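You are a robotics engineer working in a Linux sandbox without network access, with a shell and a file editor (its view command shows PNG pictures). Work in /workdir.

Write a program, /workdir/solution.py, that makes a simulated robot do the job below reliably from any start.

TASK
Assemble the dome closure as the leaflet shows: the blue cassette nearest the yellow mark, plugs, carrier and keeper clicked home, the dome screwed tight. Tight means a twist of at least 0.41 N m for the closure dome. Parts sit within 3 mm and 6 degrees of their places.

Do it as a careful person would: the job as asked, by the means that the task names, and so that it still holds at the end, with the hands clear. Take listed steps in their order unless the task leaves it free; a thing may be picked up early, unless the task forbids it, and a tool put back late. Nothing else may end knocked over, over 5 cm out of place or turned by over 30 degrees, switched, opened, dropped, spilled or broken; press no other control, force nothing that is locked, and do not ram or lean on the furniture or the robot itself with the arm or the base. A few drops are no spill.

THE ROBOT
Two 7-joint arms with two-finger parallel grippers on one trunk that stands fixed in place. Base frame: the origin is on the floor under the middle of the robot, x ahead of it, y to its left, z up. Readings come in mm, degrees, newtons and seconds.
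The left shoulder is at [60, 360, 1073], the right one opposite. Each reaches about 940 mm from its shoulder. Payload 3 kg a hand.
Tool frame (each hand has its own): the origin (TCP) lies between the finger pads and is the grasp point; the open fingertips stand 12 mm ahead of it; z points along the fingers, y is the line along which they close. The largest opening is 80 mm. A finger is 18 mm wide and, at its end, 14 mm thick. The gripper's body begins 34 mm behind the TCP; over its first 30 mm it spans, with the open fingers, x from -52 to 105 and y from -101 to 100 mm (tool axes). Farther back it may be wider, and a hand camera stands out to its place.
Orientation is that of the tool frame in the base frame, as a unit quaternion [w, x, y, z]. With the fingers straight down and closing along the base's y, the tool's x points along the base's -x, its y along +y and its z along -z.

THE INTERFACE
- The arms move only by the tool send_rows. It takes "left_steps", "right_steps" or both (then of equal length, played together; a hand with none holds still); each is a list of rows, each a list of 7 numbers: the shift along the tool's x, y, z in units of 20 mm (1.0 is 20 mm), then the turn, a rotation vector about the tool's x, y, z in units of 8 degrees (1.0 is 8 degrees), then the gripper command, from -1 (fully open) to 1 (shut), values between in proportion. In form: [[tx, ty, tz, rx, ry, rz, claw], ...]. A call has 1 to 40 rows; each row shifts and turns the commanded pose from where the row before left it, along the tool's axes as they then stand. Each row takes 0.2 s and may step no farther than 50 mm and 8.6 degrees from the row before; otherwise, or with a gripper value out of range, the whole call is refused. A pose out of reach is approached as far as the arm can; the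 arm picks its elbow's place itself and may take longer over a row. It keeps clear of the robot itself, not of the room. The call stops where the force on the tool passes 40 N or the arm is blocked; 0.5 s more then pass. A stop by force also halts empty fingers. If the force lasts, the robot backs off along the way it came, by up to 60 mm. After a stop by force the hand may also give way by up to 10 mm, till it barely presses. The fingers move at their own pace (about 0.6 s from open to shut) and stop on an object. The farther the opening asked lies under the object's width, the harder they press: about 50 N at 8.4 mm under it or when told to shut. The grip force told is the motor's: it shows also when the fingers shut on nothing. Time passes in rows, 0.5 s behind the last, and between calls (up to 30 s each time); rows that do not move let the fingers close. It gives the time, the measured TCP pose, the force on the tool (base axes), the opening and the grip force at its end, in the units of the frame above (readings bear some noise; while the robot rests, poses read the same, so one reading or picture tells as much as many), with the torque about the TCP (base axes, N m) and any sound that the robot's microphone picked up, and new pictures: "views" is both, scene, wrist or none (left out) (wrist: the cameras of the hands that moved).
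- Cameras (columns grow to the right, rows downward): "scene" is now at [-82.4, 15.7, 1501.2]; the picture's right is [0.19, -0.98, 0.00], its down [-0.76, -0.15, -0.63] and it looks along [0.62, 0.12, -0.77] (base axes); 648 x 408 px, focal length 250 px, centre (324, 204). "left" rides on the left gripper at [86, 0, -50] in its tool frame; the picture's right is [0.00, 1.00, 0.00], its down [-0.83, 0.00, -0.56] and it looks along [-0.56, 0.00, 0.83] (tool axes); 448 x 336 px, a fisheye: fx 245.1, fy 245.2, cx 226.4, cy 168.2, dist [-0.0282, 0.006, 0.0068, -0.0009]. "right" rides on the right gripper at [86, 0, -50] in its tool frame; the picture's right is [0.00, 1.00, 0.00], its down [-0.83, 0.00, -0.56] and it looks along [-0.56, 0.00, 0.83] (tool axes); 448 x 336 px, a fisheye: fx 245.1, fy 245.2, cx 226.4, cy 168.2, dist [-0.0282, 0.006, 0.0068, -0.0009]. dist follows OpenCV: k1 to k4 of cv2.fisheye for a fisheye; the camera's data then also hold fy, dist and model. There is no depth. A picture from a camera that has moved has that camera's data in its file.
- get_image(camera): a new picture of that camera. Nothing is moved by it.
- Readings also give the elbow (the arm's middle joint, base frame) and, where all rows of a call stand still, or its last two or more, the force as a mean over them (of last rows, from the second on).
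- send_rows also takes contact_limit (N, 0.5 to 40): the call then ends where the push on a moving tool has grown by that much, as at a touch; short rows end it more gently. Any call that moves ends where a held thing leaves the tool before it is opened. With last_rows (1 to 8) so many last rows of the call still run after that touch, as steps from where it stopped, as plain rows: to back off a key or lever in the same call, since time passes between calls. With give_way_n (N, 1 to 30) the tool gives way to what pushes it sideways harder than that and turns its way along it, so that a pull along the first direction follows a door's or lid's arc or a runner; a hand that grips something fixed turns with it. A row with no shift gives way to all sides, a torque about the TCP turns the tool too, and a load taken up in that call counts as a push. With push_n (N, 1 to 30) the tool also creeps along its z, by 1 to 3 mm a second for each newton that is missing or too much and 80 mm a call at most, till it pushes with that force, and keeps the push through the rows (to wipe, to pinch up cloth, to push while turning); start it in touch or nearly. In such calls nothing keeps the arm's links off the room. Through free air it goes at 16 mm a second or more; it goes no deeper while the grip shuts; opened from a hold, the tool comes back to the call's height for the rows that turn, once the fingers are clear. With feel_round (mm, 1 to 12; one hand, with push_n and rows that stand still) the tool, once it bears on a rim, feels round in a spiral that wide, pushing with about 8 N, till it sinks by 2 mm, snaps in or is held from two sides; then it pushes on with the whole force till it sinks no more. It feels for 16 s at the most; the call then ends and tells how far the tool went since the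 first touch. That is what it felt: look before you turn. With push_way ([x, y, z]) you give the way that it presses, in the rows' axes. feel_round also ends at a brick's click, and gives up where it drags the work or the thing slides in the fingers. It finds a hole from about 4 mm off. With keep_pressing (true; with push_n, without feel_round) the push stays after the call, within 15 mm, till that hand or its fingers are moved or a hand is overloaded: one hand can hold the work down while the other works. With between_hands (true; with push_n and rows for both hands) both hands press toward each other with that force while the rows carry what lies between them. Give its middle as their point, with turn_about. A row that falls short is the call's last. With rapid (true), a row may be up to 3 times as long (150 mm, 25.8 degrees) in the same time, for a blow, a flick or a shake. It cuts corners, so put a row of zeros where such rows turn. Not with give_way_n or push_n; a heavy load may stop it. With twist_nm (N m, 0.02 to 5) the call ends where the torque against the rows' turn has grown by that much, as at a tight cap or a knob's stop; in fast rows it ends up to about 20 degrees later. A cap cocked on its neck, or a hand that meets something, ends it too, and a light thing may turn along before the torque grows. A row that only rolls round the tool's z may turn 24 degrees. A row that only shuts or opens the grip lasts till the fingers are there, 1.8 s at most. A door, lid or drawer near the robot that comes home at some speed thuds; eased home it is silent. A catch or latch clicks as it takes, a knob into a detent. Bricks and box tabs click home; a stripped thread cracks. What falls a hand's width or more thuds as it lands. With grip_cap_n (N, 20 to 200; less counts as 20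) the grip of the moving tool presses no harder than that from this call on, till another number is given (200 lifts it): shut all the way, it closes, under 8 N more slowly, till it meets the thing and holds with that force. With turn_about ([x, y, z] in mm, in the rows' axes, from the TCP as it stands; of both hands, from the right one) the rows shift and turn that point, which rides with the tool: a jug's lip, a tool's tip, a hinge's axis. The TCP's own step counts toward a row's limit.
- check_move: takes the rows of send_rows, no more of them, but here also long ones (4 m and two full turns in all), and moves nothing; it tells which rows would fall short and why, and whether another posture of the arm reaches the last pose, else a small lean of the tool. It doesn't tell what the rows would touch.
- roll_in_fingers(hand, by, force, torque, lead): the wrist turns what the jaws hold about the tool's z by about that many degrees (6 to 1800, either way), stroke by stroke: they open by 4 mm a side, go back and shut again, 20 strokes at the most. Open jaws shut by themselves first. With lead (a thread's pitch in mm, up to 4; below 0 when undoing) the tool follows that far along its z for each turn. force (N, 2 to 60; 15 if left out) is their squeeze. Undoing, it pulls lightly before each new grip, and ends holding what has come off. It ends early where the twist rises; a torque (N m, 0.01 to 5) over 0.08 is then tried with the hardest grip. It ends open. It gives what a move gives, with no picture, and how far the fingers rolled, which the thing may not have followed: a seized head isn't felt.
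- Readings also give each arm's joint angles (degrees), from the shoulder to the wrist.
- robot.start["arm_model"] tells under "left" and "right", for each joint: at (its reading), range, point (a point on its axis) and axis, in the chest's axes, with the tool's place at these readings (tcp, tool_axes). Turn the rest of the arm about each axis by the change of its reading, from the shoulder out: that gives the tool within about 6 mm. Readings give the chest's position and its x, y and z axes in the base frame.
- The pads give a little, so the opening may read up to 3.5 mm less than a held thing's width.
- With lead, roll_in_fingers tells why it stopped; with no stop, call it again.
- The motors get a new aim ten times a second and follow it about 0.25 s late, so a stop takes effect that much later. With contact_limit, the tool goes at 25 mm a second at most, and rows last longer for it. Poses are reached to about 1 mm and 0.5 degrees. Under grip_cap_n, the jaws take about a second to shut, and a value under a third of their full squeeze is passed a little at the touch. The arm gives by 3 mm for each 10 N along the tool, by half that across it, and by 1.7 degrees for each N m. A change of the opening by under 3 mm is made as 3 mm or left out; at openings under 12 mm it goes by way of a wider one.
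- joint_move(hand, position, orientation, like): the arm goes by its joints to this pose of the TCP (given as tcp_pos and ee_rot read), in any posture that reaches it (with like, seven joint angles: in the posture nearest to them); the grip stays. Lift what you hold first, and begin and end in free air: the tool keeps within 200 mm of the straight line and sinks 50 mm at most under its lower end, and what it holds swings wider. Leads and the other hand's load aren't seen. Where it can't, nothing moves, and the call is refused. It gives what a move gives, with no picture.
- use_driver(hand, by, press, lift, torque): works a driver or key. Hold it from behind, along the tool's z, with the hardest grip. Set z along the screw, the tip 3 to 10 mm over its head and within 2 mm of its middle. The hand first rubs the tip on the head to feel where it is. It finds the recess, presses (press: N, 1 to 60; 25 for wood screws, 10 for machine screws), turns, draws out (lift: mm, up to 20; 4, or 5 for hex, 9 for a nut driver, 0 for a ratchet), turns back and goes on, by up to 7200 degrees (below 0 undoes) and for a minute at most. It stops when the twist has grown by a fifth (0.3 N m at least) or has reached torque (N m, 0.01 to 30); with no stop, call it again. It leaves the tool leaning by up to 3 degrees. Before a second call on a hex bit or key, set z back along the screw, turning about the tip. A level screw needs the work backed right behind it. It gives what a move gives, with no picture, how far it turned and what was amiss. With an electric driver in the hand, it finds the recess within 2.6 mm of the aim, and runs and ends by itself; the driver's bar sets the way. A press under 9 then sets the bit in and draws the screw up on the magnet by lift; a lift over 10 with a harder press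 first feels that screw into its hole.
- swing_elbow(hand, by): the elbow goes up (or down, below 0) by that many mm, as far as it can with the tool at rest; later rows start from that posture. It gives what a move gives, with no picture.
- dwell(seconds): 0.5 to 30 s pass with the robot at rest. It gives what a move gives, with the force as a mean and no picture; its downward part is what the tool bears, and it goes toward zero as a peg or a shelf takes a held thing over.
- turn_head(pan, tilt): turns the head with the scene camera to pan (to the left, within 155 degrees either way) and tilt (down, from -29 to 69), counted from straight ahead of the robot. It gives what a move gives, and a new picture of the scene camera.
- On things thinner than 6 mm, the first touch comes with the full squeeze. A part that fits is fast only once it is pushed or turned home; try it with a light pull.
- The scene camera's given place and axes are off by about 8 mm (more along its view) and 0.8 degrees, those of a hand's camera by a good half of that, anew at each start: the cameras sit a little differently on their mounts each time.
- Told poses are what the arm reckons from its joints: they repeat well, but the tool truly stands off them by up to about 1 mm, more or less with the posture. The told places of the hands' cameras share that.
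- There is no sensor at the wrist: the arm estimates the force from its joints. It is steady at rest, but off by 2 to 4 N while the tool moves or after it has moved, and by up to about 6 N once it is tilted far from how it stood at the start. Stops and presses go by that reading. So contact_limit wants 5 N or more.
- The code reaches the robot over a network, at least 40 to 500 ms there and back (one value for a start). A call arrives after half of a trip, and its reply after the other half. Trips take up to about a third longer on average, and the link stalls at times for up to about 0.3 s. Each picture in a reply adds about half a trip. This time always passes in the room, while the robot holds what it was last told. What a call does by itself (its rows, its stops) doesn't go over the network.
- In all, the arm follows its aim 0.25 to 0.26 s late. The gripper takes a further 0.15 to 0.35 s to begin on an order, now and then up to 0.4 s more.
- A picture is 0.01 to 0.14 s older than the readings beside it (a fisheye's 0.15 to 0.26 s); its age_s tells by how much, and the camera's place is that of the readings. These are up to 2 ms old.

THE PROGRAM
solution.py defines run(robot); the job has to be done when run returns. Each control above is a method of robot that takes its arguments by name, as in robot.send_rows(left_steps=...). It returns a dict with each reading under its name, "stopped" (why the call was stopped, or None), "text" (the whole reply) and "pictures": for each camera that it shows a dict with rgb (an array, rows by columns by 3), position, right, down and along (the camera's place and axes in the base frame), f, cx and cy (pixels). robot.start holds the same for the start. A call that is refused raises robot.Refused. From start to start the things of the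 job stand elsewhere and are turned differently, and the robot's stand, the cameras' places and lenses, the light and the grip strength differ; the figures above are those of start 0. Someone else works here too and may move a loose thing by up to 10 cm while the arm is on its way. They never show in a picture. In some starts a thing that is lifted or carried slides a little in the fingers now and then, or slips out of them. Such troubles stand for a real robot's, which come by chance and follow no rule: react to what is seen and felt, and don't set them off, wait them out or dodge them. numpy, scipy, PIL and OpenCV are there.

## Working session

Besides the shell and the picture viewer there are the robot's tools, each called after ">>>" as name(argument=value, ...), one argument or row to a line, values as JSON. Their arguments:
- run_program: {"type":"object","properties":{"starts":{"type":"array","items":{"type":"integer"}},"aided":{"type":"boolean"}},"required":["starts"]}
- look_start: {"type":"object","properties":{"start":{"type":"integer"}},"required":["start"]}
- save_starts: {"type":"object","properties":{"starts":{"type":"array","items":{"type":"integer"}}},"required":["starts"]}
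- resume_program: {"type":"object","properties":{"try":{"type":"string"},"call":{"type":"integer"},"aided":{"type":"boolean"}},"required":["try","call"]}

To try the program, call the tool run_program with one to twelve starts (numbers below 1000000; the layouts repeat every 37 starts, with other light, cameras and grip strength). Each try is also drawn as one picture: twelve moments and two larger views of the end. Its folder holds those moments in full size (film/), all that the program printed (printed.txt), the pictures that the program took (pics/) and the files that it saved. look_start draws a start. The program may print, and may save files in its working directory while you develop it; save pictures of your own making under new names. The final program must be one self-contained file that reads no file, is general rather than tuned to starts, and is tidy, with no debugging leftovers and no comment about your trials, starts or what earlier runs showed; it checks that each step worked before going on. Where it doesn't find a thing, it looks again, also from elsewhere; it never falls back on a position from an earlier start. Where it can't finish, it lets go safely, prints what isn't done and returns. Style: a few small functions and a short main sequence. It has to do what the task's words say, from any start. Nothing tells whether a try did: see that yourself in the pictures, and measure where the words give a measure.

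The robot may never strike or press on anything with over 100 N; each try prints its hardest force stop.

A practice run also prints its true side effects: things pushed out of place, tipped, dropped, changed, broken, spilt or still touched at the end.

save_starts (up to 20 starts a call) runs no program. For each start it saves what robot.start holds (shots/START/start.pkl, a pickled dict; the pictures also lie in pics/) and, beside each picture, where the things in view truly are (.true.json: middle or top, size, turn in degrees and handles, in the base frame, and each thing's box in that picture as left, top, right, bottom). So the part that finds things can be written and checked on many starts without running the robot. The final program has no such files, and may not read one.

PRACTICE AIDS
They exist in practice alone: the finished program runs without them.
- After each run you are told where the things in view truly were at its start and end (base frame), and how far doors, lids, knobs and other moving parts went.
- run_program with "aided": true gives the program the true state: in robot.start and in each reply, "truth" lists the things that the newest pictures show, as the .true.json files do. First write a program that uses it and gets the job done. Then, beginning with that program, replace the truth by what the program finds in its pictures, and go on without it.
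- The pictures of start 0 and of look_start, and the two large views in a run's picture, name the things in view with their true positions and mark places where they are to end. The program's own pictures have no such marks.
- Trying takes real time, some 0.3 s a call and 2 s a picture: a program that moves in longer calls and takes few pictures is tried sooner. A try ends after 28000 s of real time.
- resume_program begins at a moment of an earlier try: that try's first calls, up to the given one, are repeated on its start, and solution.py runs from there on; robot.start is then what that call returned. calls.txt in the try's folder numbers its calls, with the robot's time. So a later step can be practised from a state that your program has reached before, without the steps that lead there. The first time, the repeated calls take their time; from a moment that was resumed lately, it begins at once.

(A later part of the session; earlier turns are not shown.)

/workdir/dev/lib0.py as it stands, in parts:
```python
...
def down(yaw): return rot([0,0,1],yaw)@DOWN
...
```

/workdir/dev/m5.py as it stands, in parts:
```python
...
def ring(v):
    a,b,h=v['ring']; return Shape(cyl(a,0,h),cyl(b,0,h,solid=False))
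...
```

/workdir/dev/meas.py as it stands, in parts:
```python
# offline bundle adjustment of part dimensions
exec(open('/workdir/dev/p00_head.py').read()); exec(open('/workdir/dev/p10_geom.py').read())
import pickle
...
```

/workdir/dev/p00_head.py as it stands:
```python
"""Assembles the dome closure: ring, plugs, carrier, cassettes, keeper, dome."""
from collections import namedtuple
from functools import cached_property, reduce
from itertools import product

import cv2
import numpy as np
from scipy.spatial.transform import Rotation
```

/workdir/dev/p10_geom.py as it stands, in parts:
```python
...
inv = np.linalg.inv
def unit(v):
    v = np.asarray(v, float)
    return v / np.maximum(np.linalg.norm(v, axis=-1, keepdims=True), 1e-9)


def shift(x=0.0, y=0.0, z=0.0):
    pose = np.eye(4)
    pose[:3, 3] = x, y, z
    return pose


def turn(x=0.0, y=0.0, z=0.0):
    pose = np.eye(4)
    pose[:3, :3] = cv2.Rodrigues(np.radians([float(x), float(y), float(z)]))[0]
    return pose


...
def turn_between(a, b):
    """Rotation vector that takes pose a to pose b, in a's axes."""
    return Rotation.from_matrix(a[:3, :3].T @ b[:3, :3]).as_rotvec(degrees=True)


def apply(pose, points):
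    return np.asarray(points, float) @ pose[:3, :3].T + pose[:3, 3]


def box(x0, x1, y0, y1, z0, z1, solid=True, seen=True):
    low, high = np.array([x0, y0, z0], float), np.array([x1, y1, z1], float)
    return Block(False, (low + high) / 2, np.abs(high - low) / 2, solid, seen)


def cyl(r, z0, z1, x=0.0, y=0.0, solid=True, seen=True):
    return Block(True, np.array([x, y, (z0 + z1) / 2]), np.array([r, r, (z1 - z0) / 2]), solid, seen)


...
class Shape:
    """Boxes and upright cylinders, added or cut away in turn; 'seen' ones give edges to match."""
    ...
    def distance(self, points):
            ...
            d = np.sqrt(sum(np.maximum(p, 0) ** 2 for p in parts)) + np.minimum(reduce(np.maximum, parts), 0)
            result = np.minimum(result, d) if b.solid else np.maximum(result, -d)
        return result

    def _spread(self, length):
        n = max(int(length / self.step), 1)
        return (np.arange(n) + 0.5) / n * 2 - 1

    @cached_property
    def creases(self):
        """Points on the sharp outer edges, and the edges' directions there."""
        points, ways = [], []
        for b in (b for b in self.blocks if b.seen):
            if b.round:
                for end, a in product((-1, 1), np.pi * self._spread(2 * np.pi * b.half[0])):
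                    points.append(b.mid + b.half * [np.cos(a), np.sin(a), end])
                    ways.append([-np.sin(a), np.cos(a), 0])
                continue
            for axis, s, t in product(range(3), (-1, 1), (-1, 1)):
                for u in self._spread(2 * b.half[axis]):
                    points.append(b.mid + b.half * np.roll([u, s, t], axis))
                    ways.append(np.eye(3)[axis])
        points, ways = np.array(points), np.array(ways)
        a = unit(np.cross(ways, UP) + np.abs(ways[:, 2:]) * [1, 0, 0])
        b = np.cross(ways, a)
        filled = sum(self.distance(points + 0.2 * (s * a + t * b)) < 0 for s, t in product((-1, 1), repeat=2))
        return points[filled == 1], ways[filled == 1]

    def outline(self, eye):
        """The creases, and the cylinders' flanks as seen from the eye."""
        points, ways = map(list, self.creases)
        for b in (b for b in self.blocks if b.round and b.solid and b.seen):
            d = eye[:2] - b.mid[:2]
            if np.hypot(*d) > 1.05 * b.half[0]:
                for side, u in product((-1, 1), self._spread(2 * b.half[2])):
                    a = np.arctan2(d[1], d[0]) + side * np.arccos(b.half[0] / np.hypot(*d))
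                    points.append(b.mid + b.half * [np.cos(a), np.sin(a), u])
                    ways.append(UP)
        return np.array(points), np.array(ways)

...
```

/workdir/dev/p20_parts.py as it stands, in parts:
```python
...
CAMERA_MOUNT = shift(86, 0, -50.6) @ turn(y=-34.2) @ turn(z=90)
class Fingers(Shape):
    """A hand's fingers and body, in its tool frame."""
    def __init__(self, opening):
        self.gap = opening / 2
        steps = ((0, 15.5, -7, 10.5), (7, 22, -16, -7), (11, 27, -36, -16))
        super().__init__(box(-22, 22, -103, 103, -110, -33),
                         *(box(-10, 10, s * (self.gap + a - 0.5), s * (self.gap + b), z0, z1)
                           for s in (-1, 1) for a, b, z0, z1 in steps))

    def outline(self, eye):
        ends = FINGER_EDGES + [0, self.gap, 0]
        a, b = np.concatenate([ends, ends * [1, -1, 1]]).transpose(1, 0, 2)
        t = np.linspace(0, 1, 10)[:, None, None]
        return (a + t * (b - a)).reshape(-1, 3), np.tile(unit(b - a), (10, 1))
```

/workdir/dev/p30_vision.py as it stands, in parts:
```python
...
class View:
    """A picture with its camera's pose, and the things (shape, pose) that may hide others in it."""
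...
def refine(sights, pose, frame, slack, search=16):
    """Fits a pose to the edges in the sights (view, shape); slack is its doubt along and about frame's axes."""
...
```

```bash
cd /workdir/dev && python - <<'E'
s=open('p10_geom.py').read()
s=s.replace('''def box(x0,''','''def lifted(pose, height):
    return shift(z=height) @ pose


def lean(pose):
    """How far a tool's fingers are from pointing straight down."""
    return np.degrees(np.arccos(np.clip(-pose[..., 2, 2], -1, 1)))


def box(x0,''')
s=s.replace('''    def outline(self, eye):
        """The creases''','''    @cached_property
    def skin(self):
        """Points on the solid blocks' edges and flanks, for finding collisions."""
        points = []
        for b in (b for b in self.blocks if b.solid):
            if b.round:
                angles, heights = np.arange(24) * np.pi / 12, np.linspace(-1, 1, 2 + int(b.half[2] / 10))
                points += [b.mid + b.half * [np.cos(a), np.sin(a), h] for a, h in product(angles, heights)]
            else:
                points += [b.mid + b.half * np.roll([u, s, t], axis) for axis, s, t in product(range(3), (-1, 1), (-1, 1))
                           for u in np.linspace(-1, 1, 3 + int(b.half[axis] / 5))]
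        return np.array(points)

    def gap(self, pose, other, other_pose, enough=40.0):
        """The distance to another shape (below 0 where they overlap), counted up to 'enough'."""
        result, relative = enough, inv(other_pose) @ pose
        for a, b, a_in_b in ((self, other, relative), (other, self, inv(relative))):
            points = apply(a_in_b, a.skin)
            near = (np.abs(points - b.mid) < b.half + result).all(1)
            result = b.distance(points[near]).min(initial=result)
        return result

    def outline(self, eye):
        """The creases''')
open('p10_geom.py','w').write(s)
E
cat > p40_arm.py <<'E'


# ---------------------------------------------------------------- the arms

DOWN = turn(y=180)
HAND = Shape(box(-21, 21, -103, 103, -112, -34), box(-52, -21, -18, 18, -86, -46), cyl(48, -290, -112),
             box(21, 106, -22, 22, -90, -47), box(106, 119, -22, 22, -90, -62))


class Trouble(Exception):
    """A step did not go as it should."""


class Chain:
    """An arm's kinematics, for many postures at once."""

    def __init__(self, model, chest):
        self.rest = np.radians(model["at"])
        self.low, self.high = np.radians(model["range"]).T
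        self.points, self.axes = np.add(model["point"], chest), unit(model["axis"])
        self.tool = shift(*np.add(model["tcp"], chest))
        self.tool[:3, :3] = Rotation.from_matrix(np.transpose(model["tool_axes"])).as_matrix()

    def forward(self, angles):
        """Tool poses, and a point on and the direction of each joint's axis."""
        pose, points, axes = np.tile(np.eye(4), (len(angles), 1, 1)), [], []
        for point, axis, angle in zip(self.points, self.axes, (angles - self.rest).T[..., None, None]):
            points.append(pose[:, :3, :3] @ point + pose[:, :3, 3])
            axes.append(pose[:, :3, :3] @ axis)
            k = np.cross(np.eye(3), axis)
            pose[:, :3, :3] = pose[:, :3, :3] @ (np.eye(3) + np.sin(angle) * k + (1 - np.cos(angle)) * k @ k)
            pose[:, :3, 3] = points[-1] - pose[:, :3, :3] @ point
        return pose @ self.tool, np.stack(points, 1), np.stack(axes, 1)

    def strain(self, angles):
        """A cost that grows near the joints' limits and as the elbow swings out, and its slope."""
        half = (self.high - self.low) / 2
        u, swing = (angles - self.low) / half - 1, angles * [0, 0, 1, 0, 0, 0, 0]
        return (2 * u ** 8 + 0.1 * u ** 2 + 0.3 * swing ** 2).sum(1), (16 * u ** 7 + 0.2 * u) / half + 0.6 * swing

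    def solve(self, goals, angles):
        """Joint angles for the goals, found from the given ones, and their strain (inf if out of reach)."""
        for ease in [0.12] * 30 + [0] * 6:
            pose, points, axes = self.forward(angles)
            twist = Rotation.from_matrix(goals[:, :3, :3] @ pose[:, :3, :3].transpose(0, 2, 1)).as_rotvec()
            error = np.hstack([(goals - pose)[:, :3, 3] / 300, twist])
            moves = np.concatenate([np.cross(axes, pose[:, None, :3, 3] - points) / 300, axes], 2)
            step = -ease * self.strain(angles)[1].clip(-1, 1)
            rest = error - (step[:, None] @ moves)[:, 0]
            step += (moves @ np.linalg.solve(moves.transpose(0, 2, 1) @ moves + 0.002 * np.eye(6), rest[..., None]))[..., 0]
            step /= np.maximum(1, np.abs(step).max(1, keepdims=True) / 0.5)
            angles = np.clip(angles + step, self.low + 0.12, self.high - 0.12)
        return angles, np.where(np.linalg.norm(error, axis=1) < 0.003, self.strain(angles)[0], np.inf)

    def postures(self, goals):
        """The least strained joint angles for each goal, and that strain."""
        seeds = self.rest * [1, 1, 0, 1, 0, 1, 0] + np.radians([[0] * 6 + [roll] for roll in (-150, -45, 60)])
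        angles, strain = self.solve(np.repeat(goals, 3, axis=0), np.tile(seeds, (len(goals), 1)))
        best = np.arange(len(goals)) * 3 + strain.reshape(-1, 3).argmin(1)
        return angles[best], strain[best]
E
cat > load.py <<'E'
import pickle,time,json,glob
for f in sorted(glob.glob('/workdir/dev/p[0-9]*.py')): exec(open(f).read())
np.set_printoptions(precision=2,suppress=True,linewidth=200)
def start_of(s): return pickle.load(open(f'/workdir/shots/{s}/start.pkl','rb'))
def things_of(s):
    th={}
    for c in ['scene','left','right']:
        for t in json.load(open(f'/workdir/shots/{s}/pics/000_{c}.true.json'))['things']: th[(t['name'],tuple(t['centre']))]=t
    return list(th.values())
def tile(ims,W=1500,path='/tmp/a.png'):
    rows=[[]]
    for im in ims:
        if rows[-1] and sum(i.shape[1] for i in rows[-1])+im.shape[1]>W: rows.append([])
        rows[-1].append(im)
    W=max(sum(i.shape[1] for i in r) for r in rows); out=[]
    for r in rows:
        H=max(i.shape[0] for i in r); R=np.hstack([np.pad(i,((0,H-i.shape[0]),(0,0),(0,0))) for i in r]); out.append(np.pad(R,((0,0),(0,W-R.shape[1]),(0,0))))
    cv2.imwrite(path,np.vstack(out))
E
cat > t2.py <<'E'
exec(open('/workdir/dev/load.py').read())
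st=start_of(0)
c=Chain(st['arm_model']['left'],st['chest position'])
G=np.array([shift(600,100,760)@turn(z=a)@turn(y=l)@DOWN for a in range(0,360,30) for l in (0,45,-45)])
t=time.time(); q,s=c.postures(G); print(time.time()-t)
for g,a,b in zip(G,q,s): print(np.degrees(a).round(),round(b,2))
E
python t2.py
```

```text
0.06542539596557617
[ 28.  38.  -2. 114.   2.  28.  24.] 0.07
[20. 63.  2. 66. 13. 94. 17.] 0.12
[ 90.  71. -52. 110. 142.   9. -67.] 1.3
[ 33.  39.  -6. 114.   9.  28.  50.] 0.11
[15. 54.  1. 84. 31. 78. 30.] 0.08
[ 87.  63. -52. 124.  -4.   4.  91.] 1.04
[ 44.  40. -18. 113.  23.  30.  70.] 0.25
[ 12.  46.   4. 101.  49.  59.  38.] 0.08
[ 81.  61. -48. 110.  -3.  36. 110.] 1.69
[ 53.  43. -26. 112.  34.  32.  94.] 0.71
[ 12.  40.   7. 114.  77.  40.  39.] 0.1
[  16.   56.   26.   87.  -56.   84. -202.] inf
[  -8.   46.   33.  112.  -42.   35. -187.] 0.88
[ 16.  38.   9. 116. 117.  24.  29.] 0.27
[  19.   63.   19.   69.  -34.   95. -193.] 1.12
[  -2.   43.   27.  112.  -35.   33. -162.] 0.3
[  38.   48.  -18.  131.  -16.  -26. -161.] inf
[  16.   68.   19.   59.  -18.  101. -176.] 0.59
[  11.   40.   14.  114.  -18.   29. -142.] 0.13
[  21.   38.    5.  117. -130.   26.  -31.] 0.44
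[  12.   64.   13.   66.    4.   93. -159.] 0.28
[  17.   39.    8.  114.  -11.   28. -117.] 0.07
[ 32.  39.  -1. 115. -90.  38. -38.] 0.09
[   9.   55.   10.   84.   24.   76. -146.] 0.14
[ 20.  39.   6. 114.  -8.  28. -89.] 0.06
[ 32.  44.   4. 105. -62.  57. -37.] 0.05
[   8.   46.    9.  102.   46.   57. -140.] 0.1
[ 21.  38.   4. 114.  -5.  28. -61.] 0.05
[ 32.  52.   4.  89. -40.  75. -31.] 0.05
[  12.   40.    7.  114.   77.   40. -141.] 0.13
[ 23.  38.   2. 114.  -3.  28. -32.] 0.05
[ 31.  61.   3.  70. -21.  91. -20.] 0.09
[  21.   38.    3.  117.  118.   26. -149.] 0.34
[ 25.  38.   0. 114.  -1.  27.  -4.] 0.05
[26. 66.  2. 59. -4. 99. -2.] 0.16
[  60.   44.  -31.  117.  155.   24. -137.] 1.57
```

```bash
cd /workdir/dev && python - <<'E'
s=open('p00_head.py').read()
s=s.replace("from functools import cached_property, reduce","from functools import cached_property, lru_cache, reduce")
open('p00_head.py','w').write(s)
E
cat >> p40_arm.py <<'E'


@lru_cache(maxsize=None)
def fingers(opening):
    return Fingers(opening)


def clearance(things, tool, opening, joints=None, load=None):
    """The least distance of a hand, its forearm (given the joints' points) and its load from the things."""
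    bodies = [(HAND, tool), (fingers(round(opening)), tool)] + ([(load.shape, tool @ load.in_hand)] if load else [])
    least = min(apply(tool, HAND.skin)[:, 2].min() - TABLE, 40)
    for thing in (t for t in things if t.pose is not None and t is not load):
        for shape, pose in bodies:
            least = shape.gap(pose, thing.shape, thing.pose, least) if least > 0 else least
        if joints is not None:
            forearm = np.linspace(joints[3], joints[4], 6)
            least = min(least, thing.shape.distance(apply(inv(thing.pose), forearm)).min() - 95, joints[4, 2] - TABLE - 85)
    return least


class Arm:
    """One arm: its readings, its camera and its moves among the things."""

    def __init__(self, robot, side, things):
        self.robot, self.side, self.things, self.reply = robot, side, things, robot.start
        self.chain = Chain(robot.start["arm_model"][side], robot.start["chest position"])
        self.mount, self.opening, self.load = CAMERA_MOUNT, 80.0, None

    def read(self, name):
        return np.array(self.reply[f"{self.side}_{name}"], float)

    @property
    def pose(self):
        pose = shift(*self.read("tcp_pos"))
        pose[:3, :3] = Rotation.from_quat(np.roll(self.read("ee_rot"), -1)).as_matrix()
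        return pose

    @property
    def angles(self):
        return np.radians(self.read("joint angles"))

    def send(self, steps, **options):
        """Plays steps (mm and degrees, in the tool's axes); returns why they were stopped, if so."""
        claw = float(np.clip(1 - self.opening / 40, -1, 1))
        rows = [[*map(float, np.divide(step, [20, 20, 20, 8, 8, 8])), claw] for step in steps]
        self.reply = self.robot.send_rows(**{f"{self.side}_steps": rows}, **options)
        return self.reply["stopped"]

    def grip(self, opening, **options):
        self.opening = min(opening, 80.0)
        self.send([np.zeros(6)], **options)
        return float(self.read("width"))

    def glide(self, goal, pace=25.0, **options):
        """Moves the tool in a straight line, by 'pace' mm a row."""
        start = self.pose
        way, twist = (inv(start) @ goal)[:3, 3], turn_between(start, goal)
        n = int(np.clip(np.ceil(max(np.linalg.norm(way) / pace, np.linalg.norm(twist) / 7)), 1, 40))
        return self.send([np.r_[apply(turn(*-twist * i / n), way), twist] / n for i in range(n)], **options)

    def look(self):
        self.send([np.zeros(6)], views="wrist")
        tool = self.pose
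        hiding = [(t.shape, t.pose) for t in self.things if t.pose is not None and t is not self.load]
        hiding += [(self.load.shape, tool @ self.load.in_hand)] if self.load else []
        return View(self.reply["pictures"][self.side], tool @ self.mount,
                    [(fingers(round(float(self.read("width")))), tool), *hiding])

    def clear_between(self, a, b):
        """Whether the joints can go straight from a to b with room to spare."""
        tools, joints, _ = self.chain.forward(np.linspace(a, b, 4 + int(np.abs(a - b).max() / 0.1)))
        if tools[:, 2, 3].min() < min(tools[[0, -1], 2, 3]) - 40:
            return False
        for tool, points in zip(tools, joints):
            low = self.load and apply(tool @ self.load.in_hand, self.load.shape.skin)[:, 2].min() < TABLE + 10
            if low or tool[2, 3] < TABLE + 35 or clearance(self.things, tool, self.width, points, self.load) < 12:
                return False
        return True

    @property
    def width(self):
        return float(self.read("width"))

    def swing(self, goal, angles):
        """Goes by the joints, in two halves if the robot declines the whole."""
        quaternion = np.roll(Rotation.from_matrix(goal[:3, :3]).as_quat(), 1)
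        try:
            self.reply = self.robot.joint_move(hand=self.side, position=goal[:3, 3].tolist(),
                                               orientation=quaternion.tolist(), like=np.degrees(angles).tolist())
        except self.robot.Refused as refusal:
            if np.abs(angles - self.angles).max() < 0.5:
                raise Trouble(str(refusal))
            middle = (angles + self.angles) / 2
            self.swing(self.chain.forward(middle[None])[0][0], middle)
            self.swing(goal, angles)
        if self.reply["stopped"]:
            raise Trouble(self.reply["stopped"])

    def travel(self, goal, angles=None):
        """Goes up, over and down to the goal, as low as the things allow."""
        angles = self.chain.postures(goal[None])[0][0] if angles is None else angles
        ends = self.pose, goal
        for level in TABLE + np.array([0, 70, 110, 150, 200, 250, 310, 380]):
            up, over = (lifted(end, max(level - end[2, 3], 0)) for end in ends)
            (a, b), strain = self.chain.solve(np.array([up, over]), np.array([self.angles, angles]))
            if np.isfinite(strain[1]) and self.clear_between(a if level > ends[0][2, 3] else self.angles, b):
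                break
        else:
            raise Trouble("no free way")
        if level > ends[0][2, 3] and self.glide(up):
            raise Trouble(self.reply["stopped"])
        self.swing(over, b)
        if level > goal[2, 3] and self.glide(goal):
            raise Trouble(self.reply["stopped"])

    def park(self):
        home = shift(320, 420 if self.side == "left" else -420, 1130) @ DOWN
        if np.linalg.norm((self.pose - home)[:3, 3]) > 20:
            self.travel(home)

    def calibrate(self):
        """Finds how the camera sits on the hand from the edges of its own fingers."""
        sights = []
        for opening in (20, 50, 80):
            self.grip(opening)
            sights.append((View(self.look().lens, CAMERA_MOUNT), Fingers(self.width)))
        fit = refine(sights, np.eye(4), CAMERA_MOUNT, [4, 4, 4, 0.4, 0.4, 0.4], 30)
        self.mount = inv(fit.pose) @ CAMERA_MOUNT
        return fit.quality
E
cat > p50_plan.py <<'E'


# ---------------------------------------------------------------- ways to hold and move a part

Grip = namedtuple("Grip", "pose width room cost")      # tool in the part's frame; room: extra opening
Kind = namedtuple("Kind", "shape spins rests grips", defaults=((0,), (np.eye(4),), ()))
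Way = namedtuple("Way", "cost arm grip tool angles")
TIP = 13.5                                             # the least height of the TCP over what lies under it


def grips(frame, width, room, pitches, cost=0.0):
    """Grips that close along the frame's y, pitched about it; below 0 the camera is on the lower side."""
    return [Grip(frame @ turn(y=pitch) @ DOWN, width, room, cost) for pitch in pitches]


ROUND, TWO_WAY = range(0, 360, 15), (0, 180)
KINDS = {
    "base": Kind(BASE), "stand": Kind(STAND), "leaflet": Kind(LEAFLET),
    "ring": Kind(RING, ROUND, (np.eye(4),), grips(shift(0, 46, TIP), 6, 20, [0])),
    "plug": Kind(PLUG, ROUND, (shift(z=7.9) @ turn(y=90),), grips(shift(-8.4, 0, 19.5), 15.8, 16, [-45])),
    "carrier": Kind(CARRIER, TWO_WAY, (shift(z=15) @ turn(x=90),), grips(shift(0, -3, 57) @ turn(z=90), 58, 18, [-45])),
    "cassette": Kind(CASSETTE, TWO_WAY, (shift(z=3) @ turn(x=90),), grips(shift(z=76) @ turn(z=90), 49, 16, [0])),
    "keeper": Kind(KEEPER, TWO_WAY, (np.eye(4),), grips(shift(z=TIP), 31, 20, [0]) + grips(shift(z=TIP) @ turn(z=90), 56, 20, [0], 0.1)),
    "dome": Kind(DOME, ROUND, (np.eye(4),), grips(shift(z=143), 44, 20, [0]) + grips(shift(z=146), 44, 20, [-30, -45])),
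}


class Thing:
    def __init__(self, name, kind):
        self.name, self.kind, self.shape = name, KINDS[kind], KINDS[kind].shape
        self.pose = self.in_hand = None


def ways(arm, thing, pose, rise):
    """For each grip, this arm's best way to hold the thing at the pose and 'rise' mm over it."""
    tries = [(i, pose @ turn(z=spin) @ g.pose) for i, g in enumerate(thing.kind.grips) for spin in thing.kind.spins]
    tries = [(i, tool) for i, tool in tries if lean(tool) < 95 and abs(tool[2, 1]) < 0.1]
    if not tries:
        return {}
    tools = np.array([tool for _, tool in tries])
    angles, strain = arm.chain.postures(tools)
    for near in (tools @ shift(z=-50), lifted(tools, rise)):
        strain = np.maximum(strain, arm.chain.solve(near, angles)[1])
    others, best = [t for t in arm.things if t is not thing], {}
    for k in np.argsort(strain)[:np.isfinite(strain).sum()]:
        (i, tool), joints = tries[k], arm.chain.forward(angles[k:k + 1])[1][0]
        grip = thing.kind.grips[i]
        if i in best and best[i].cost <= strain[k]:
            continue
        room = min(clearance(others, p, grip.width + grip.room, joints if p is tool else None)
                   for p in (tool, tool @ shift(z=-25), tool @ shift(z=-50), lifted(tool, 40)))
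        cost = strain[k] + 1 / max(room, 0.1)
        if room > 0.5 and (i not in best or cost < best[i].cost):
            best[i] = Way(cost, arm, grip, tool, angles[k])
    return best
E
cat > x_truth.py <<'E'

# dev only: truth -> poses
def truth_pose(t):
    n=t['name']; c=np.array(t['centre'],float); Y=turn(z=t['yaw']); lying=t['tilt']>45
    if n=='closure base': return 'base',shift(c[0],c[1],TABLE)@Y
    if n=='slotted stand': return 'stand',shift(c[0],c[1],TABLE)@Y
    if n=='leaflet': return 'leaflet',shift(c[0],c[1],TABLE)@Y
    if n=='sealing ring': return 'ring',shift(*c)@Y@shift(z=-4)
    if n=='port plug': return 'plug',(shift(c[0],c[1],TABLE+7.9)@Y@turn(y=-90) if lying else shift(*c)@Y)@shift(z=-10.7)
    if n=='cassette carrier': return 'carrier',shift(*c)@Y@(turn(x=90) if lying else np.eye(4))@shift(z=-34)
    if n=='cassette keeper': return 'keeper',shift(*c)@Y@shift(z=-7)
    if n=='closure dome': return 'dome',shift(*c)@Y@(turn(x=-90) if lying else np.eye(4))@shift(z=-72)
    if 'splice' in n: return n.split()[0],shift(*c)@Y@shift(z=-40)
    return None,None
def things_from(truth):
    out={}
    for t in truth:
        n,p=truth_pose(t)
        if n is None: continue
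        kind='cassette' if n in('green','blue','orange') else n
        if n=='plug': n='plug1' if 'plug0' in out else 'plug0'
        out[n]=Thing(n,kind); out[n].pose=p
    return out
def show(T): return np.r_[T[:3,3],turn_between(np.eye(4),T)].round(1)
E
cat > build.sh <<'E'
#!/bin/bash
# build.sh [extra files]  -> solution.py
cd /workdir/dev; cat p[0-9]*.py "$@" > ../solution.py; python -m py_compile ../solution.py && rm -rf ../__pycache__
E
chmod +x build.sh
cat > x_log.py <<'E'

import pickle
LOG=[]
class Spy:
    def __init__(s,r): s.r=r; s.start=r.start; s.Refused=r.Refused; s.n=0
    def __getattr__(s,name):
        f=getattr(s.r,name)
        def g(**k):
            r=f(**k); s.n+=1; LOG.append((name,k,r)); return r
        return g
def save_log(): pickle.dump(LOG,open('log.pkl','wb'))
def say(arm,tag=''):
    r=arm.reply
    extra=[l for l in r['text'].split('\n') if not l.startswith(('t:','left_','right_','chest','head pan','truth')) and l.strip()]
    print(f"[{arm.robot.n}] t{r['t']:.0f} {tag} {arm.read('tcp_pos')} F{arm.read('contact_force')} T{arm.read('torque')} w{arm.width} g{arm.read('grip_force')}",' | '.join(extra)[:300])
def tell(arm,*names):
    for t in arm.reply.get('truth') or []:
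        if any(n in t['name'] for n in names): print('   truth',t['name'],t['centre'],t['yaw'],t['tilt'],t.get('foot_top_z'))
E
cat > x1.py <<'E'

def measure(view,thing,pose,slack,search=16):
    v=View(view.lens,view.pose,[b for b in view.blockers if b[0] is not thing.shape or np.linalg.norm((b[1]-pose)[:3,3])>3])
    frame=shift(*apply(pose,thing.shape.mid))
    return refine([(v,thing.shape)],pose,frame,slack,search)
FLAT=[3,3,.3,.2,.2,3]
def best_transfer(arms,thing,seat,rise):
    c=[]
    for a in arms:
        A,B=ways(a,thing,thing.pose,50),ways(a,thing,seat,rise)
        c+=[(A[i].cost+B[i].cost+A[i].grip.cost,A[i],B[i]) for i in A if i in B]
    return min(c,key=lambda x:x[0])[1:]
def pick(arms,thing,w,cap=200):
    a=w.arm
    for o in arms:
        if o is not a: o.park()
    a.travel(w.tool@shift(z=-50),w.angles); a.grip(w.grip.width+w.grip.room)
    f=measure(a.look(),thing,thing.pose,FLAT); print('  seen',thing.name,show(f.pose)-show(thing.pose),round(f.quality,2),f.count)
    tool=f.pose@inv(thing.pose)@w.tool; thing.pose=f.pose
    a.glide(tool@shift(z=-22)); a.glide(tool,5,contact_limit=12); say(a,'at grasp'); print('   err',show(inv(tool)@a.pose))
    a.grip(0,grip_cap_n=cap); say(a,'shut')
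    a.load=thing; thing.in_hand=inv(a.pose)@thing.pose
    a.glide(lifted(a.pose,45),10); say(a,'lifted')
    v=a.look(); f=measure(v,thing,a.pose@thing.in_hand,[2,2,2,3,3,3]); print('  in hand',show(inv(a.pose@thing.in_hand)@f.pose),round(f.quality,2),f.count); tell(a,thing.name[:4])
    thing.in_hand=inv(a.pose)@f.pose
    return a
def setup(robot):
    np.set_printoptions(precision=2,suppress=True,linewidth=200)
    robot=Spy(robot)
    T=things_from(robot.start['truth']); things=list(T.values())
    arms=[Arm(robot,s,things) for s in('left','right')]
    return robot,T,arms
def run(robot):
    robot,T,arms=setup(robot)
    try:
        for a in arms:
            a.glide(shift(z=-60)@a.pose) if 0 else None
            print('cal',a.calibrate(),show(inv(CAMERA_MOUNT)@a.mount))
        base=T['base']; ring=T['ring']
        A,B=best_transfer(arms,ring,base.pose@shift(z=58),30)
        a=A.arm
        for o in arms:
            if o is not a: o.park()
        # touch table
        a.travel(shift(430,-100,790)@DOWN); a.grip(20)
        a.glide(shift(430,-100,757)@DOWN,10); a.glide(shift(430,-100,745)@DOWN,0.5,contact_limit=6); say(a,'table')
        a.glide(shift(430,-100,800)@DOWN)
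        pick(arms,ring,A,20)
        seat=B.tool@inv(B.grip.pose)
        a.travel(lifted(seat,15)@inv(ring.in_hand),B.angles)
        v=a.look(); f=measure(v,base,base.pose,FLAT); print('base',show(f.pose),show(base.pose),f.quality); 
        seat=f.pose@inv(base.pose)@seat; base.pose=f.pose
        f=measure(v,ring,a.pose@ring.in_hand,[1,1,1,2,2,2]); print('ring',show(inv(a.pose@ring.in_hand)@f.pose),f.quality); ring.in_hand=inv(a.pose)@f.pose
        a.glide(lifted(seat,-6)@inv(ring.in_hand),3,contact_limit=6); say(a,'low'); print('   err',show(inv(seat)@a.pose@ring.in_hand))
        a.look()
        a.grip(14); say(a,'open'); a.load=None
        a.look(); tell(a,'ring','base')
        a.glide(lifted(a.pose,50)); a.look(); tell(a,'ring','base')
    finally: save_log()
E
./build.sh x_truth.py x_log.py x1.py
```

```text
(no output)
```

>>> run_program(
  starts=[4],
  aided=true,
)

```text
start 4: the program crashed; ended at 14 s after 12 calls; force stops 0; side effects: none; picture: runs/008_start4/film.png
truly, at the start (base frame, mm): closure base middle [500.0, -16.0, 766.0], turned -106.0 degrees; blue splice cassette middle [490.0, 218.0, 788.0], turned -91.0 degrees; orange splice cassette middle [532.0, 217.0, 788.0], turned -91.0 degrees; green splice cassette middle [448.0, 219.0, 788.0], turned -91.0 degrees; sealing ring middle [372.0, -237.0, 744.0], turned -18.0 degrees; port plug middle [626.0, 86.0, 748.0], turned -126.0 degrees; port plug middle [288.0, -18.0, 748.0], turned -92.0 degrees; cassette carrier middle [304.0, -91.0, 755.0], turned 12.0 degrees; cassette keeper middle [361.0, 191.0, 747.0], turned 127.0 degrees; closure dome middle [546.0, -227.0, 787.0], turned 96.0 degrees; slotted stand middle [490.0, 218.0, 753.0], turned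 -91.0 degrees; leaflet middle [799.0, -80.0, 873.0], turned -91.0 degrees
truly, at the end (base frame, mm): closure base middle [500.0, -16.0, 766.0], turned -106.0 degrees; blue splice cassette middle [490.0, 218.0, 788.0], turned -91.0 degrees; orange splice cassette middle [532.0, 217.0, 788.0], turned -91.0 degrees; green splice cassette middle [448.0, 219.0, 788.0], turned -91.0 degrees; sealing ring middle [372.0, -237.0, 744.0], turned -18.0 degrees; port plug middle [626.0, 86.0, 748.0], turned -126.0 degrees; port plug middle [288.0, -18.0, 748.0], turned -92.0 degrees; cassette carrier middle [304.0, -91.0, 755.0], turned 12.0 degrees; cassette keeper middle [361.0, 191.0, 747.0], turned 127.0 degrees; closure dome middle [546.0, -227.0, 787.0], turned 96.0 degrees; slotted stand middle [490.0, 218.0, 753.0], turned -91.0 degrees; leaflet middle [799.0, -80.0, 873.0], turned -91.0 degrees
cal 0.926622748374939 [ 3.8  0.2 -1.2 -0.1 -0.2 -0.3]
cal 0.7870026230812073 [-4.7 -1.8  6.4 -0.1 -0.1  0.2]
Traceback (most recent call last):
  File "solution.py", line 650, in run
    A,B=best_transfer(arms,ring,base.pose@shift(z=58),30)
        ~~~~~~~~~~~~~^^^^^^^^^^^^^^^^^^^^^^^^^^^^^^^^^^^^
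  File "solution.py", line 620, in best_transfer
    A,B=ways(a,thing,thing.pose,50),ways(a,thing,seat,rise)
        ~~~~^^^^^^^^^^^^^^^^^^^^^^^
  File "solution.py", line 563, in ways
    room = min(clearance(others, p, grip.width + grip.room, joints if p is tool else None)
  File "solution.py", line 563, in <genexpr>
    room = min(clearance(others, p, grip.width + grip.room, joints if p is tool else None)
               ~~~~~~~~~^^^^^^^^^^^^^^^^^^^^^^^^^^^^^^^^^^^^^^^^^^^^^^^^^^^^^^^^^^^^^^^^^^
  File "solution.py", line 398, in clearance
    least = shape.gap(pose, thing.shape, thing.pose, least) if least > 0 else least
            ~~~~~~~~~^^^^^^^^^^^^^^^^^^^^^^^^^^^^^^^^^^^^^^
TypeError: 'float' object is not callable
```

```bash
cd /workdir/dev && sed -i 's/self\.gap = opening/self.pad = opening/; s/self\.gap + a/self.pad + a/; s/self\.gap + b/self.pad + b/; s/\[0, self\.gap, 0\]/[0, self.pad, 0]/' p20_parts.py && ./build.sh x_truth.py x_log.py x1.py
```

```text
(no output)
```

>>> run_program(
  starts=[4],
  aided=true,
)

```text
start 4: the program ran to its end; ended at 48 s after 34 calls; force stops 0; side effects: none; picture: runs/009_start4/film.png
truly, at the start (base frame, mm): closure base middle [500.0, -16.0, 766.0], turned -106.0 degrees; blue splice cassette middle [490.0, 218.0, 788.0], turned -91.0 degrees; orange splice cassette middle [532.0, 217.0, 788.0], turned -91.0 degrees; green splice cassette middle [448.0, 219.0, 788.0], turned -91.0 degrees; sealing ring middle [372.0, -237.0, 744.0], turned -18.0 degrees; port plug middle [626.0, 86.0, 748.0], turned -126.0 degrees; port plug middle [288.0, -18.0, 748.0], turned -92.0 degrees; cassette carrier middle [304.0, -91.0, 755.0], turned 12.0 degrees; cassette keeper middle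 [361.0, 191.0, 747.0], turned 127.0 degrees; closure dome middle [546.0, -227.0, 787.0], turned 96.0 degrees; slotted stand middle [490.0, 218.0, 753.0], turned -91.0 degrees; leaflet middle [799.0, -80.0, 873.0], turned -91.0 degrees
truly, at the end (base frame, mm): closure base middle [500.0, -16.0, 766.0], turned -106.0 degrees; blue splice cassette middle [490.0, 218.0, 788.0], turned -91.0 degrees; orange splice cassette middle [532.0, 217.0, 788.0], turned -91.0 degrees; green splice cassette middle [448.0, 219.0, 788.0], turned -91.0 degrees; sealing ring middle [346.0, -222.0, 744.0], turned -18.0 degrees; port plug middle [626.0, 86.0, 748.0], turned -126.0 degrees; port plug middle [288.0, -18.0, 748.0], turned -92.0 degrees; cassette carrier middle [304.0, -91.0, 755.0], turned 12.0 degrees; cassette keeper middle [361.0, 191.0, 747.0], turned 127.0 degrees; closure dome middle [546.0, -227.0, 787.0], turned 96.0 degrees; leaflet middle [799.0, -80.0, 873.0], turned -91.0 degrees; slotted stand middle [490.0, 218.0, 753.0], turned -91.0 degrees
cal 0.9266930222511292 [ 3.8  0.2 -1.2 -0.1 -0.2 -0.3]
cal 0.7881885170936584 [-4.6 -1.8  6.4 -0.1 -0.1  0.2]
[17] t26 table [429.4 -99.7 752.2] F[-0.8 -0.1  1.7] T[ 0.09 -0.09  0.12] w19.4 g0.0 left joints allow a turn about the tool's z of: [300.0, -100.0] | stopped in row 13 (left hand): the force on the tool changed by as much as was asked; the commanded pose now lies on the row's line, as far along as the tool got
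  seen ring [-0.3 -0.4 -0.1  0.  -0.   0. ] 0.72 338
[23] t33 at grasp [ 406.  -207.3  760.4] F[-0.7 -0.4  1.7] T[0.   0.07 0.15] w25.6 g0.0 left joints allow a turn about the tool's z of: [250.0, -140.0] | stopped in row 5 (left hand): the force on the tool changed by as much as was asked; the commanded pose now lies on the row's line, as far along as the tool got
   err [-0.6 -0.3 -7.  -0.1  0.   0.2]
[24] t35 shut [ 405.9 -207.4  760.4] F[-0.8 -0.7  0.7] T[0.04 0.05 0.14] w0.0 g13.8 left joints allow a turn about the tool's z of: [250.0, -140.0]
[25] t36 lifted [ 406.3 -206.8  805.4] F[-1.1  0.5 -0.5] T[-0.06 -0.04 -0.15] w0.0 g13.4 left joints allow a turn about the tool's z of: [250.0, -140.0]
  in hand [ 0.2 -0.5  0.7  0.6  0.1  0. ] 0.06 259
   truth sealing ring [346.0, -222.0, 744.0] -18.0 0 [740.0, 748.0]
base [ 499.1  -15.9  740.1    0.    -0.1 -106.1] [ 500.  -16.  740.   -0.   -0. -106.] 0.649379551410675
ring [ 0.6 -0.2  0.8 -2.3 -0.2 -0. ] 0.1319209486246109
[29] t43 low [537.2 -39.  811.5] F[-1.  -0.8  1.1] T[ 0.16 -0.18 -0.08] w0.0 g13.6 left joints allow a turn about the tool's z of: [160.0, -230.0]
   err [-0.2 -0.8 -6.6 -0.3 -0.  -0. ]
[31] t45 open [537.7 -39.1 812.2] F[-1.1 -0.9  1.4] T[ 0.12 -0.17 -0.1 ] w14.0 g0.1 left joints allow a turn about the tool's z of: [160.0, -230.0]
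   truth closure base [500.0, -16.0, 766.0] -106.0 0 [740.0, 792.0]
   truth sealing ring [346.0, -222.0, 744.0] -18.0 0 [740.0, 748.0]
   truth closure base [500.0, -16.0, 766.0] -106.0 0 [740.0, 792.0]
   truth sealing ring [346.0, -222.0, 744.0] -18.0 0 [740.0, 748.0]
```

```bash
cd /workdir/dev
cat > x_lib.py <<'E'

def measure(view,thing,pose,slack,search=16):
    v=View(view.lens,view.pose,[b for b in view.blockers if b[0] is not thing.shape or np.linalg.norm((b[1]-pose)[:3,3])>3])
    frame=shift(*apply(pose,thing.shape.mid))
    return refine([(v,thing.shape)],pose,frame,slack,search)
FLAT=[3,3,.3,.2,.2,3]
def best_transfer(arms,thing,seat,rise):
    c=[]
    for a in arms:
        A,B=ways(a,thing,thing.pose,50),ways(a,thing,seat,rise)
        c+=[(A[i].cost+B[i].cost+A[i].grip.cost,A[i],B[i]) for i in A if i in B]
    return min(c,key=lambda x:x[0])[1:]
def retruth(a,thing):
    c=[truth_pose(t)[1] for t in a.reply.get('truth') or [] if truth_pose(t)[0]==thing.name.rstrip('01')]
    if not c: return False
    p=min(c,key=lambda p:np.linalg.norm((p-thing.pose)[:3,3]))
    if np.linalg.norm((p-thing.pose)[:3,3])>4: print('  MOVED',thing.name); thing.pose=p; return True
def pick(arms,thing,seat,rise,cap=200,lift=45):
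  for k in range(3):
    w,B=best_transfer(arms,thing,seat,rise)
    a=w.arm
    for o in arms:
        if o is not a: o.park()
    a.travel(w.tool@shift(z=-50),w.angles); a.grip(w.grip.width+w.grip.room)
    v=a.look()
    if retruth(a,thing): continue
    f=measure(v,thing,thing.pose,FLAT); print('  seen',thing.name,show(inv(thing.pose)@f.pose),round(f.quality,2),f.count)
    tool=f.pose@inv(thing.pose)@w.tool; thing.pose=f.pose
    a.glide(tool@shift(z=-22)); a.glide(tool,5,contact_limit=12); say(a,'at grasp'); print('   err',show(inv(tool)@a.pose))
    v=a.look()
    if retruth(a,thing): a.glide(a.pose@shift(z=-50)); continue
    f=measure(v,thing,thing.pose,FLAT); print('  seen',thing.name,show(inv(thing.pose)@f.pose),round(f.quality,2),f.count)
    a.grip(0,grip_cap_n=cap); say(a,'shut')
    a.load=thing; thing.in_hand=inv(a.pose)@thing.pose
    a.glide(lifted(a.pose,lift),10); say(a,'lifted')
    in_hand(a,thing,a.look(),[2,2,2,3,3,3]); tell(a,thing.name[:4])
    return a,B
def in_hand(a,thing,v,slack=[1,1,1,2,2,2]):
    f=measure(v,thing,a.pose@thing.in_hand,slack); print('  in hand',show(inv(a.pose@thing.in_hand)@f.pose),round(f.quality,2),f.count)
    thing.in_hand=inv(a.pose)@f.pose
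def setup(robot,cal=True):
    np.set_printoptions(precision=2,suppress=True,linewidth=200)
    robot=Spy(robot)
    T=things_from(TRUTH or robot.start['truth']); things=list(T.values())
    arms=[Arm(robot,s,things) for s in('left','right')]
    return robot,T,arms
TRUTH=None
def rebase(v,base):
    f=measure(v,base,base.pose,FLAT); print('  base',show(inv(base.pose)@f.pose),round(f.quality,2),f.count)
    d=f.pose@inv(base.pose); base.pose=f.pose; return d
E
sed -i "s/'chest','head pan','truth'/'chest','head pan','truth','left joints allow','right joints allow'/" x_log.py
sed -i 's/^TIP = 13.5 /TIP = 13.7 /' p50_plan.py
sed -i 's/-7, 10.5), (7/-7, 12.2), (7/' p20_parts.py
cat > x1.py <<'E'

def do_ring(arms,T):
        base=T['base']; ring=T['ring']
        a,B=pick(arms,ring,base.pose@shift(z=52),30,20)
        seat=B.tool@inv(B.grip.pose)
        a.travel(lifted(seat,15)@inv(ring.in_hand),B.angles)
        v=a.look(); seat=rebase(v,base)@seat; in_hand(a,ring,v)
        a.glide(seat@inv(ring.in_hand),3,contact_limit=6); say(a,'low'); print('   err',show(inv(seat)@a.pose@ring.in_hand))
        a.look()
        a.grip(14); say(a,'open'); a.load=None; ring.pose=base.pose@shift(z=24)
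        a.look(); tell(a,'ring','base')
        a.glide(lifted(a.pose,50)); a.look(); tell(a,'ring','base')
def do_insert(arms,T,name,rel,rise,cap=200,force=30,lift=45):
        base=T['base']; th=T[name]
        a,B=pick(arms,th,base.pose@rel,rise+20,cap,lift)
        seat=B.tool@inv(B.grip.pose)
        a.travel(lifted(seat,rise+15)@inv(th.in_hand),B.angles)
        v=a.look(); seat=rebase(v,base)@seat; in_hand(a,th,v)
        a.glide(lifted(seat,rise+3)@inv(th.in_hand),3,contact_limit=6); say(a,'low'); print('   err',show(inv(seat)@a.pose@th.in_hand))
        v=a.look(); seat=rebase(v,base)@seat; in_hand(a,th,v)
        for lim in (6,force):
            a.glide(lifted(seat,-12)@inv(th.in_hand),2,contact_limit=lim); say(a,'in'); print('   err',show(inv(seat)@a.pose@th.in_hand))
            v=a.look(); tell(a,name[:4])
        in_hand(a,th,v)
        a.grip(a.width+10); say(a,'open'); a.load=None; th.pose=seat
        a.glide(a.pose@shift(z=-50)); a.look(); tell(a,name[:4],'base')
def run(robot):
    robot,T,arms=setup(robot)
    try:
        for a in arms:
            print('cal',a.calibrate(),show(inv(CAMERA_MOUNT)@a.mount))
        do_ring(arms,T)
        do_insert(arms,T,'plug0',shift(0,29,43.4),8)
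    finally: save_log()
E
./build.sh x_truth.py x_log.py x_lib.py x1.py
```

```text
(no output)
```

>>> run_program(
  starts=[4],
  aided=true,
)

```text
start 4: the program crashed; ended at 42 s after 31 calls; force stops 0; side effects: none; picture: runs/010_start4/film.png
truly, at the start (base frame, mm): closure base middle [500.0, -16.0, 766.0], turned -106.0 degrees; blue splice cassette middle [490.0, 218.0, 788.0], turned -91.0 degrees; orange splice cassette middle [532.0, 217.0, 788.0], turned -91.0 degrees; green splice cassette middle [448.0, 219.0, 788.0], turned -91.0 degrees; sealing ring middle [372.0, -237.0, 744.0], turned -18.0 degrees; port plug middle [626.0, 86.0, 748.0], turned -126.0 degrees; port plug middle [288.0, -18.0, 748.0], turned -92.0 degrees; cassette carrier middle [304.0, -91.0, 755.0], turned 12.0 degrees; cassette keeper middle [361.0, 191.0, 747.0], turned 127.0 degrees; closure dome middle [546.0, -227.0, 787.0], turned 96.0 degrees; slotted stand middle [490.0, 218.0, 753.0], turned -91.0 degrees; leaflet middle [799.0, -80.0, 873.0], turned -91.0 degrees
truly, at the end (base frame, mm): closure base middle [500.0, -16.0, 766.0], turned -106.0 degrees; blue splice cassette middle [490.0, 218.0, 788.0], turned -91.0 degrees; orange splice cassette middle [532.0, 217.0, 788.0], turned -91.0 degrees; green splice cassette middle [448.0, 219.0, 788.0], turned -91.0 degrees; sealing ring middle [499.0, -16.0, 768.0], turned -93.0 degrees; port plug middle [626.0, 86.0, 748.0], turned -126.0 degrees; port plug middle [288.0, -18.0, 748.0], turned -92.0 degrees; cassette carrier middle [304.0, -91.0, 755.0], turned 12.0 degrees; cassette keeper middle [361.0, 191.0, 747.0], turned 127.0 degrees; closure dome middle [546.0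, -227.0, 787.0], turned 96.0 degrees; leaflet middle [799.0, -80.0, 873.0], turned -91.0 degrees; slotted stand middle [490.0, 218.0, 753.0], turned -91.0 degrees
cal 0.9266367554664612 [ 3.8  0.2 -1.2 -0.1 -0.2 -0.3]
cal 0.7871860861778259 [-4.7 -1.8  6.4 -0.1 -0.1  0.2]
  seen ring [-0.2 -0.5  0.1  0.  -0.  -0. ] 0.69 331
[18] t24 at grasp [ 405.6 -205.9  753.4] F[-0.1 -1.2  3.1] T[-0.01  0.04  0.13] w25.6 g0.1 
   err [ 0.7  0.3  0.4 -0.4 -0.1 -0.4]
  seen ring [ 0.3 -0.1  0.1 -0.  -0.  -0. ] 0.66 288
[20] t27 shut [ 405.5 -206.   753.8] F[-0.4 -0.8  3.1] T[-0.03  0.02  0.13] w5.9 g19.4 
[21] t29 lifted [ 405.4 -205.4  798.6] F[-0.5  0.4  0. ] T[-0.23 -0.05 -0.09] w5.9 g18.9 
  in hand [ 0.6  0.2  0.1 -0.1 -0.1 -0. ] 0.73 250
   truth sealing ring [372.0, -236.0, 789.0] -18.0 0 [785.0, 793.0]
  base [ 0.4 -1.   0.1  0.1 -0.1 -0. ] 0.6 278
  in hand [ 0.6  0.4 -1.7  4.2  0.6  0. ] 0.37 252
[26] t36 low [539.2 -38.3 803.9] F[-1.2  0.5  0.9] T[-0.02 -0.01 -0.13] w5.6 g17.7 
   err [ 0.4 -0.  -0.9  0.2 -0.1  0.1]
[28] t39 open [539.1 -38.2 804. ] F[-1.3  0.5  1.2] T[-0.02 -0.01 -0.13] w14.6 g0.1 
   truth closure base [500.0, -16.0, 766.0] -106.0 0 [740.0, 792.0]
   truth sealing ring [499.0, -16.0, 768.0] -93.0 0 [764.0, 772.0]
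   truth closure base [500.0, -16.0, 766.0] -106.0 0 [740.0, 792.0]
   truth sealing ring [499.0, -16.0, 768.0] -93.0 0 [764.0, 772.0]
Traceback (most recent call last):
  File "solution.py", line 693, in run
    do_insert(arms,T,'plug0',shift(0,29,43.4),8)
    ~~~~~~~~~^^^^^^^^^^^^^^^^^^^^^^^^^^^^^^^^^^^
  File "solution.py", line 675, in do_insert
    a,B=pick(arms,th,base.pose@rel,rise+20,cap,lift)
        ~~~~^^^^^^^^^^^^^^^^^^^^^^^^^^^^^^^^^^^^^^^^
  File "solution.py", line 630, in pick
    w,B=best_transfer(arms,thing,seat,rise)
        ~~~~~~~~~~~~~^^^^^^^^^^^^^^^^^^^^^^
  File "solution.py", line 622, in best_transfer
    return min(c,key=lambda x:x[0])[1:]
           ~~~^^^^^^^^^^^^^^^^^^^^^
ValueError: min() iterable argument is empty
```

```bash
cd /workdir/dev && cat > t3.py <<'E'
exec(open('/workdir/dev/load.py').read()); exec(open('x_truth.py').read())
class R: pass
r=R(); r.start=start_of(4)
T=things_from(things_of(4)); things=list(T.values())
arms=[Arm(r,s,things) for s in('left','right')]
th=T['plug0']; print(show(th.pose))
for a in arms:
    for pose in (th.pose,T['base'].pose@shift(0,29,43.4)):
        t=time.time(); w=ways(a,th,pose,40); print(a.side,{i:(round(x.cost,2),show(x.tool)) for i,x in w.items()},time.time()-t)
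g=th.kind.grips[0]
for spin in range(0,360,30):
    tool=T['base'].pose@shift(0,29,43.4)@turn(z=spin)@g.pose
    print(spin,[round(s.gap(tool,BASE,T['base'].pose),1) for s in (HAND,fingers(32),fingers(20))],apply(tool,HAND.skin)[:,2].min()-TABLE)
for spin in (0,180):
    tool=th.pose@turn(z=spin)@g.pose
    print(spin,lean(tool),{n:[round(s.gap(tool,t.shape,t.pose),1) for s in (HAND,fingers(32))] for n,t in T.items()},apply(tool,HAND.skin)[:,2].min()-TABLE)
E
python t3.py
```

```text
[619.7  77.3 747.9 -94.8 -48.3 -94.8]
left {} 0.11910486221313477
left {0: (np.float64(0.57), array([ 536.3,  -24.1,  802.9, -165.9,    1.4,   68.7]))} 0.26174163818359375
right {} 0.05342864990234375
right {0: (np.float64(0.45), array([ 535.1,  -28.3,  802.9, -150.6,   41.8,   62.4]))} 0.24291658401489258
0 [np.float64(15.0), np.float64(0.3), np.float64(-1.3)] 21.180699909993677
30 [np.float64(9.6), np.float64(0.3), np.float64(-0.8)] 21.180699909993677
60 [np.float64(20.0), np.float64(0.2), np.float64(-2.3)] 21.180699909993677
90 [np.float64(13.7), np.float64(-0.6), np.float64(-0.6)] 21.180699909993677
120 [np.float64(20.0), np.float64(0.2), np.float64(-2.3)] 21.180699909993677
150 [np.float64(9.6), np.float64(0.3), np.float64(-0.8)] 21.180699909993677
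180 [np.float64(15.0), np.float64(0.3), np.float64(-1.3)] 21.180699909993677
210 [np.float64(31.7), np.float64(-1.9), np.float64(-2.2)] 21.180699909993677
240 [np.float64(40.0), np.float64(-0.5), np.float64(0.7)] 21.180699909993677
270 [np.float64(40.0), np.float64(2.9), np.float64(0.7)] 21.180699909993677
300 [np.float64(40.0), np.float64(-0.5), np.float64(0.7)] 21.180699909993677
330 [np.float64(31.7), np.float64(-1.9), np.float64(-2.2)] 21.180699909993677
0 135.0 {'base': [np.float64(40.0), np.float64(40.0)], 'blue': [np.float64(40.0), np.float64(40.0)], 'orange': [np.float64(40.0), np.float64(40.0)], 'green': [np.float64(40.0), np.float64(40.0)], 'ring': [np.float64(40.0), np.float64(40.0)], 'plug0': [np.float64(33.2), np.float64(7.6)], 'plug1': [np.float64(40.0), np.float64(40.0)], 'carrier': [np.float64(40.0), np.float64(40.0)], 'keeper': [np.float64(40.0), np.float64(40.0)], 'dome': [np.float64(40.0), np.float64(40.0)], 'stand': [np.float64(19.8), np.float64(19.1)], 'leaflet': [np.float64(9.7), np.float64(8.3)]} -239.50209204105306
180 45.00000000000001 {'base': [np.float64(40.0), np.float64(40.0)], 'blue': [np.float64(40.0), np.float64(40.0)], 'orange': [np.float64(33.6), np.float64(33.6)], 'green': [np.float64(40.0), np.float64(40.0)], 'ring': [np.float64(40.0), np.float64(40.0)], 'plug0': [np.float64(33.2), np.float64(7.6)], 'plug1': [np.float64(40.0), np.float64(40.0)], 'carrier': [np.float64(40.0), np.float64(40.0)], 'keeper': [np.float64(40.0), np.float64(40.0)], 'dome': [np.float64(40.0), np.float64(40.0)], 'stand': [np.float64(24.6), np.float64(23.6)], 'leaflet': [np.float64(-18.3), np.float64(-18.5)]} 12.057359312880635
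```

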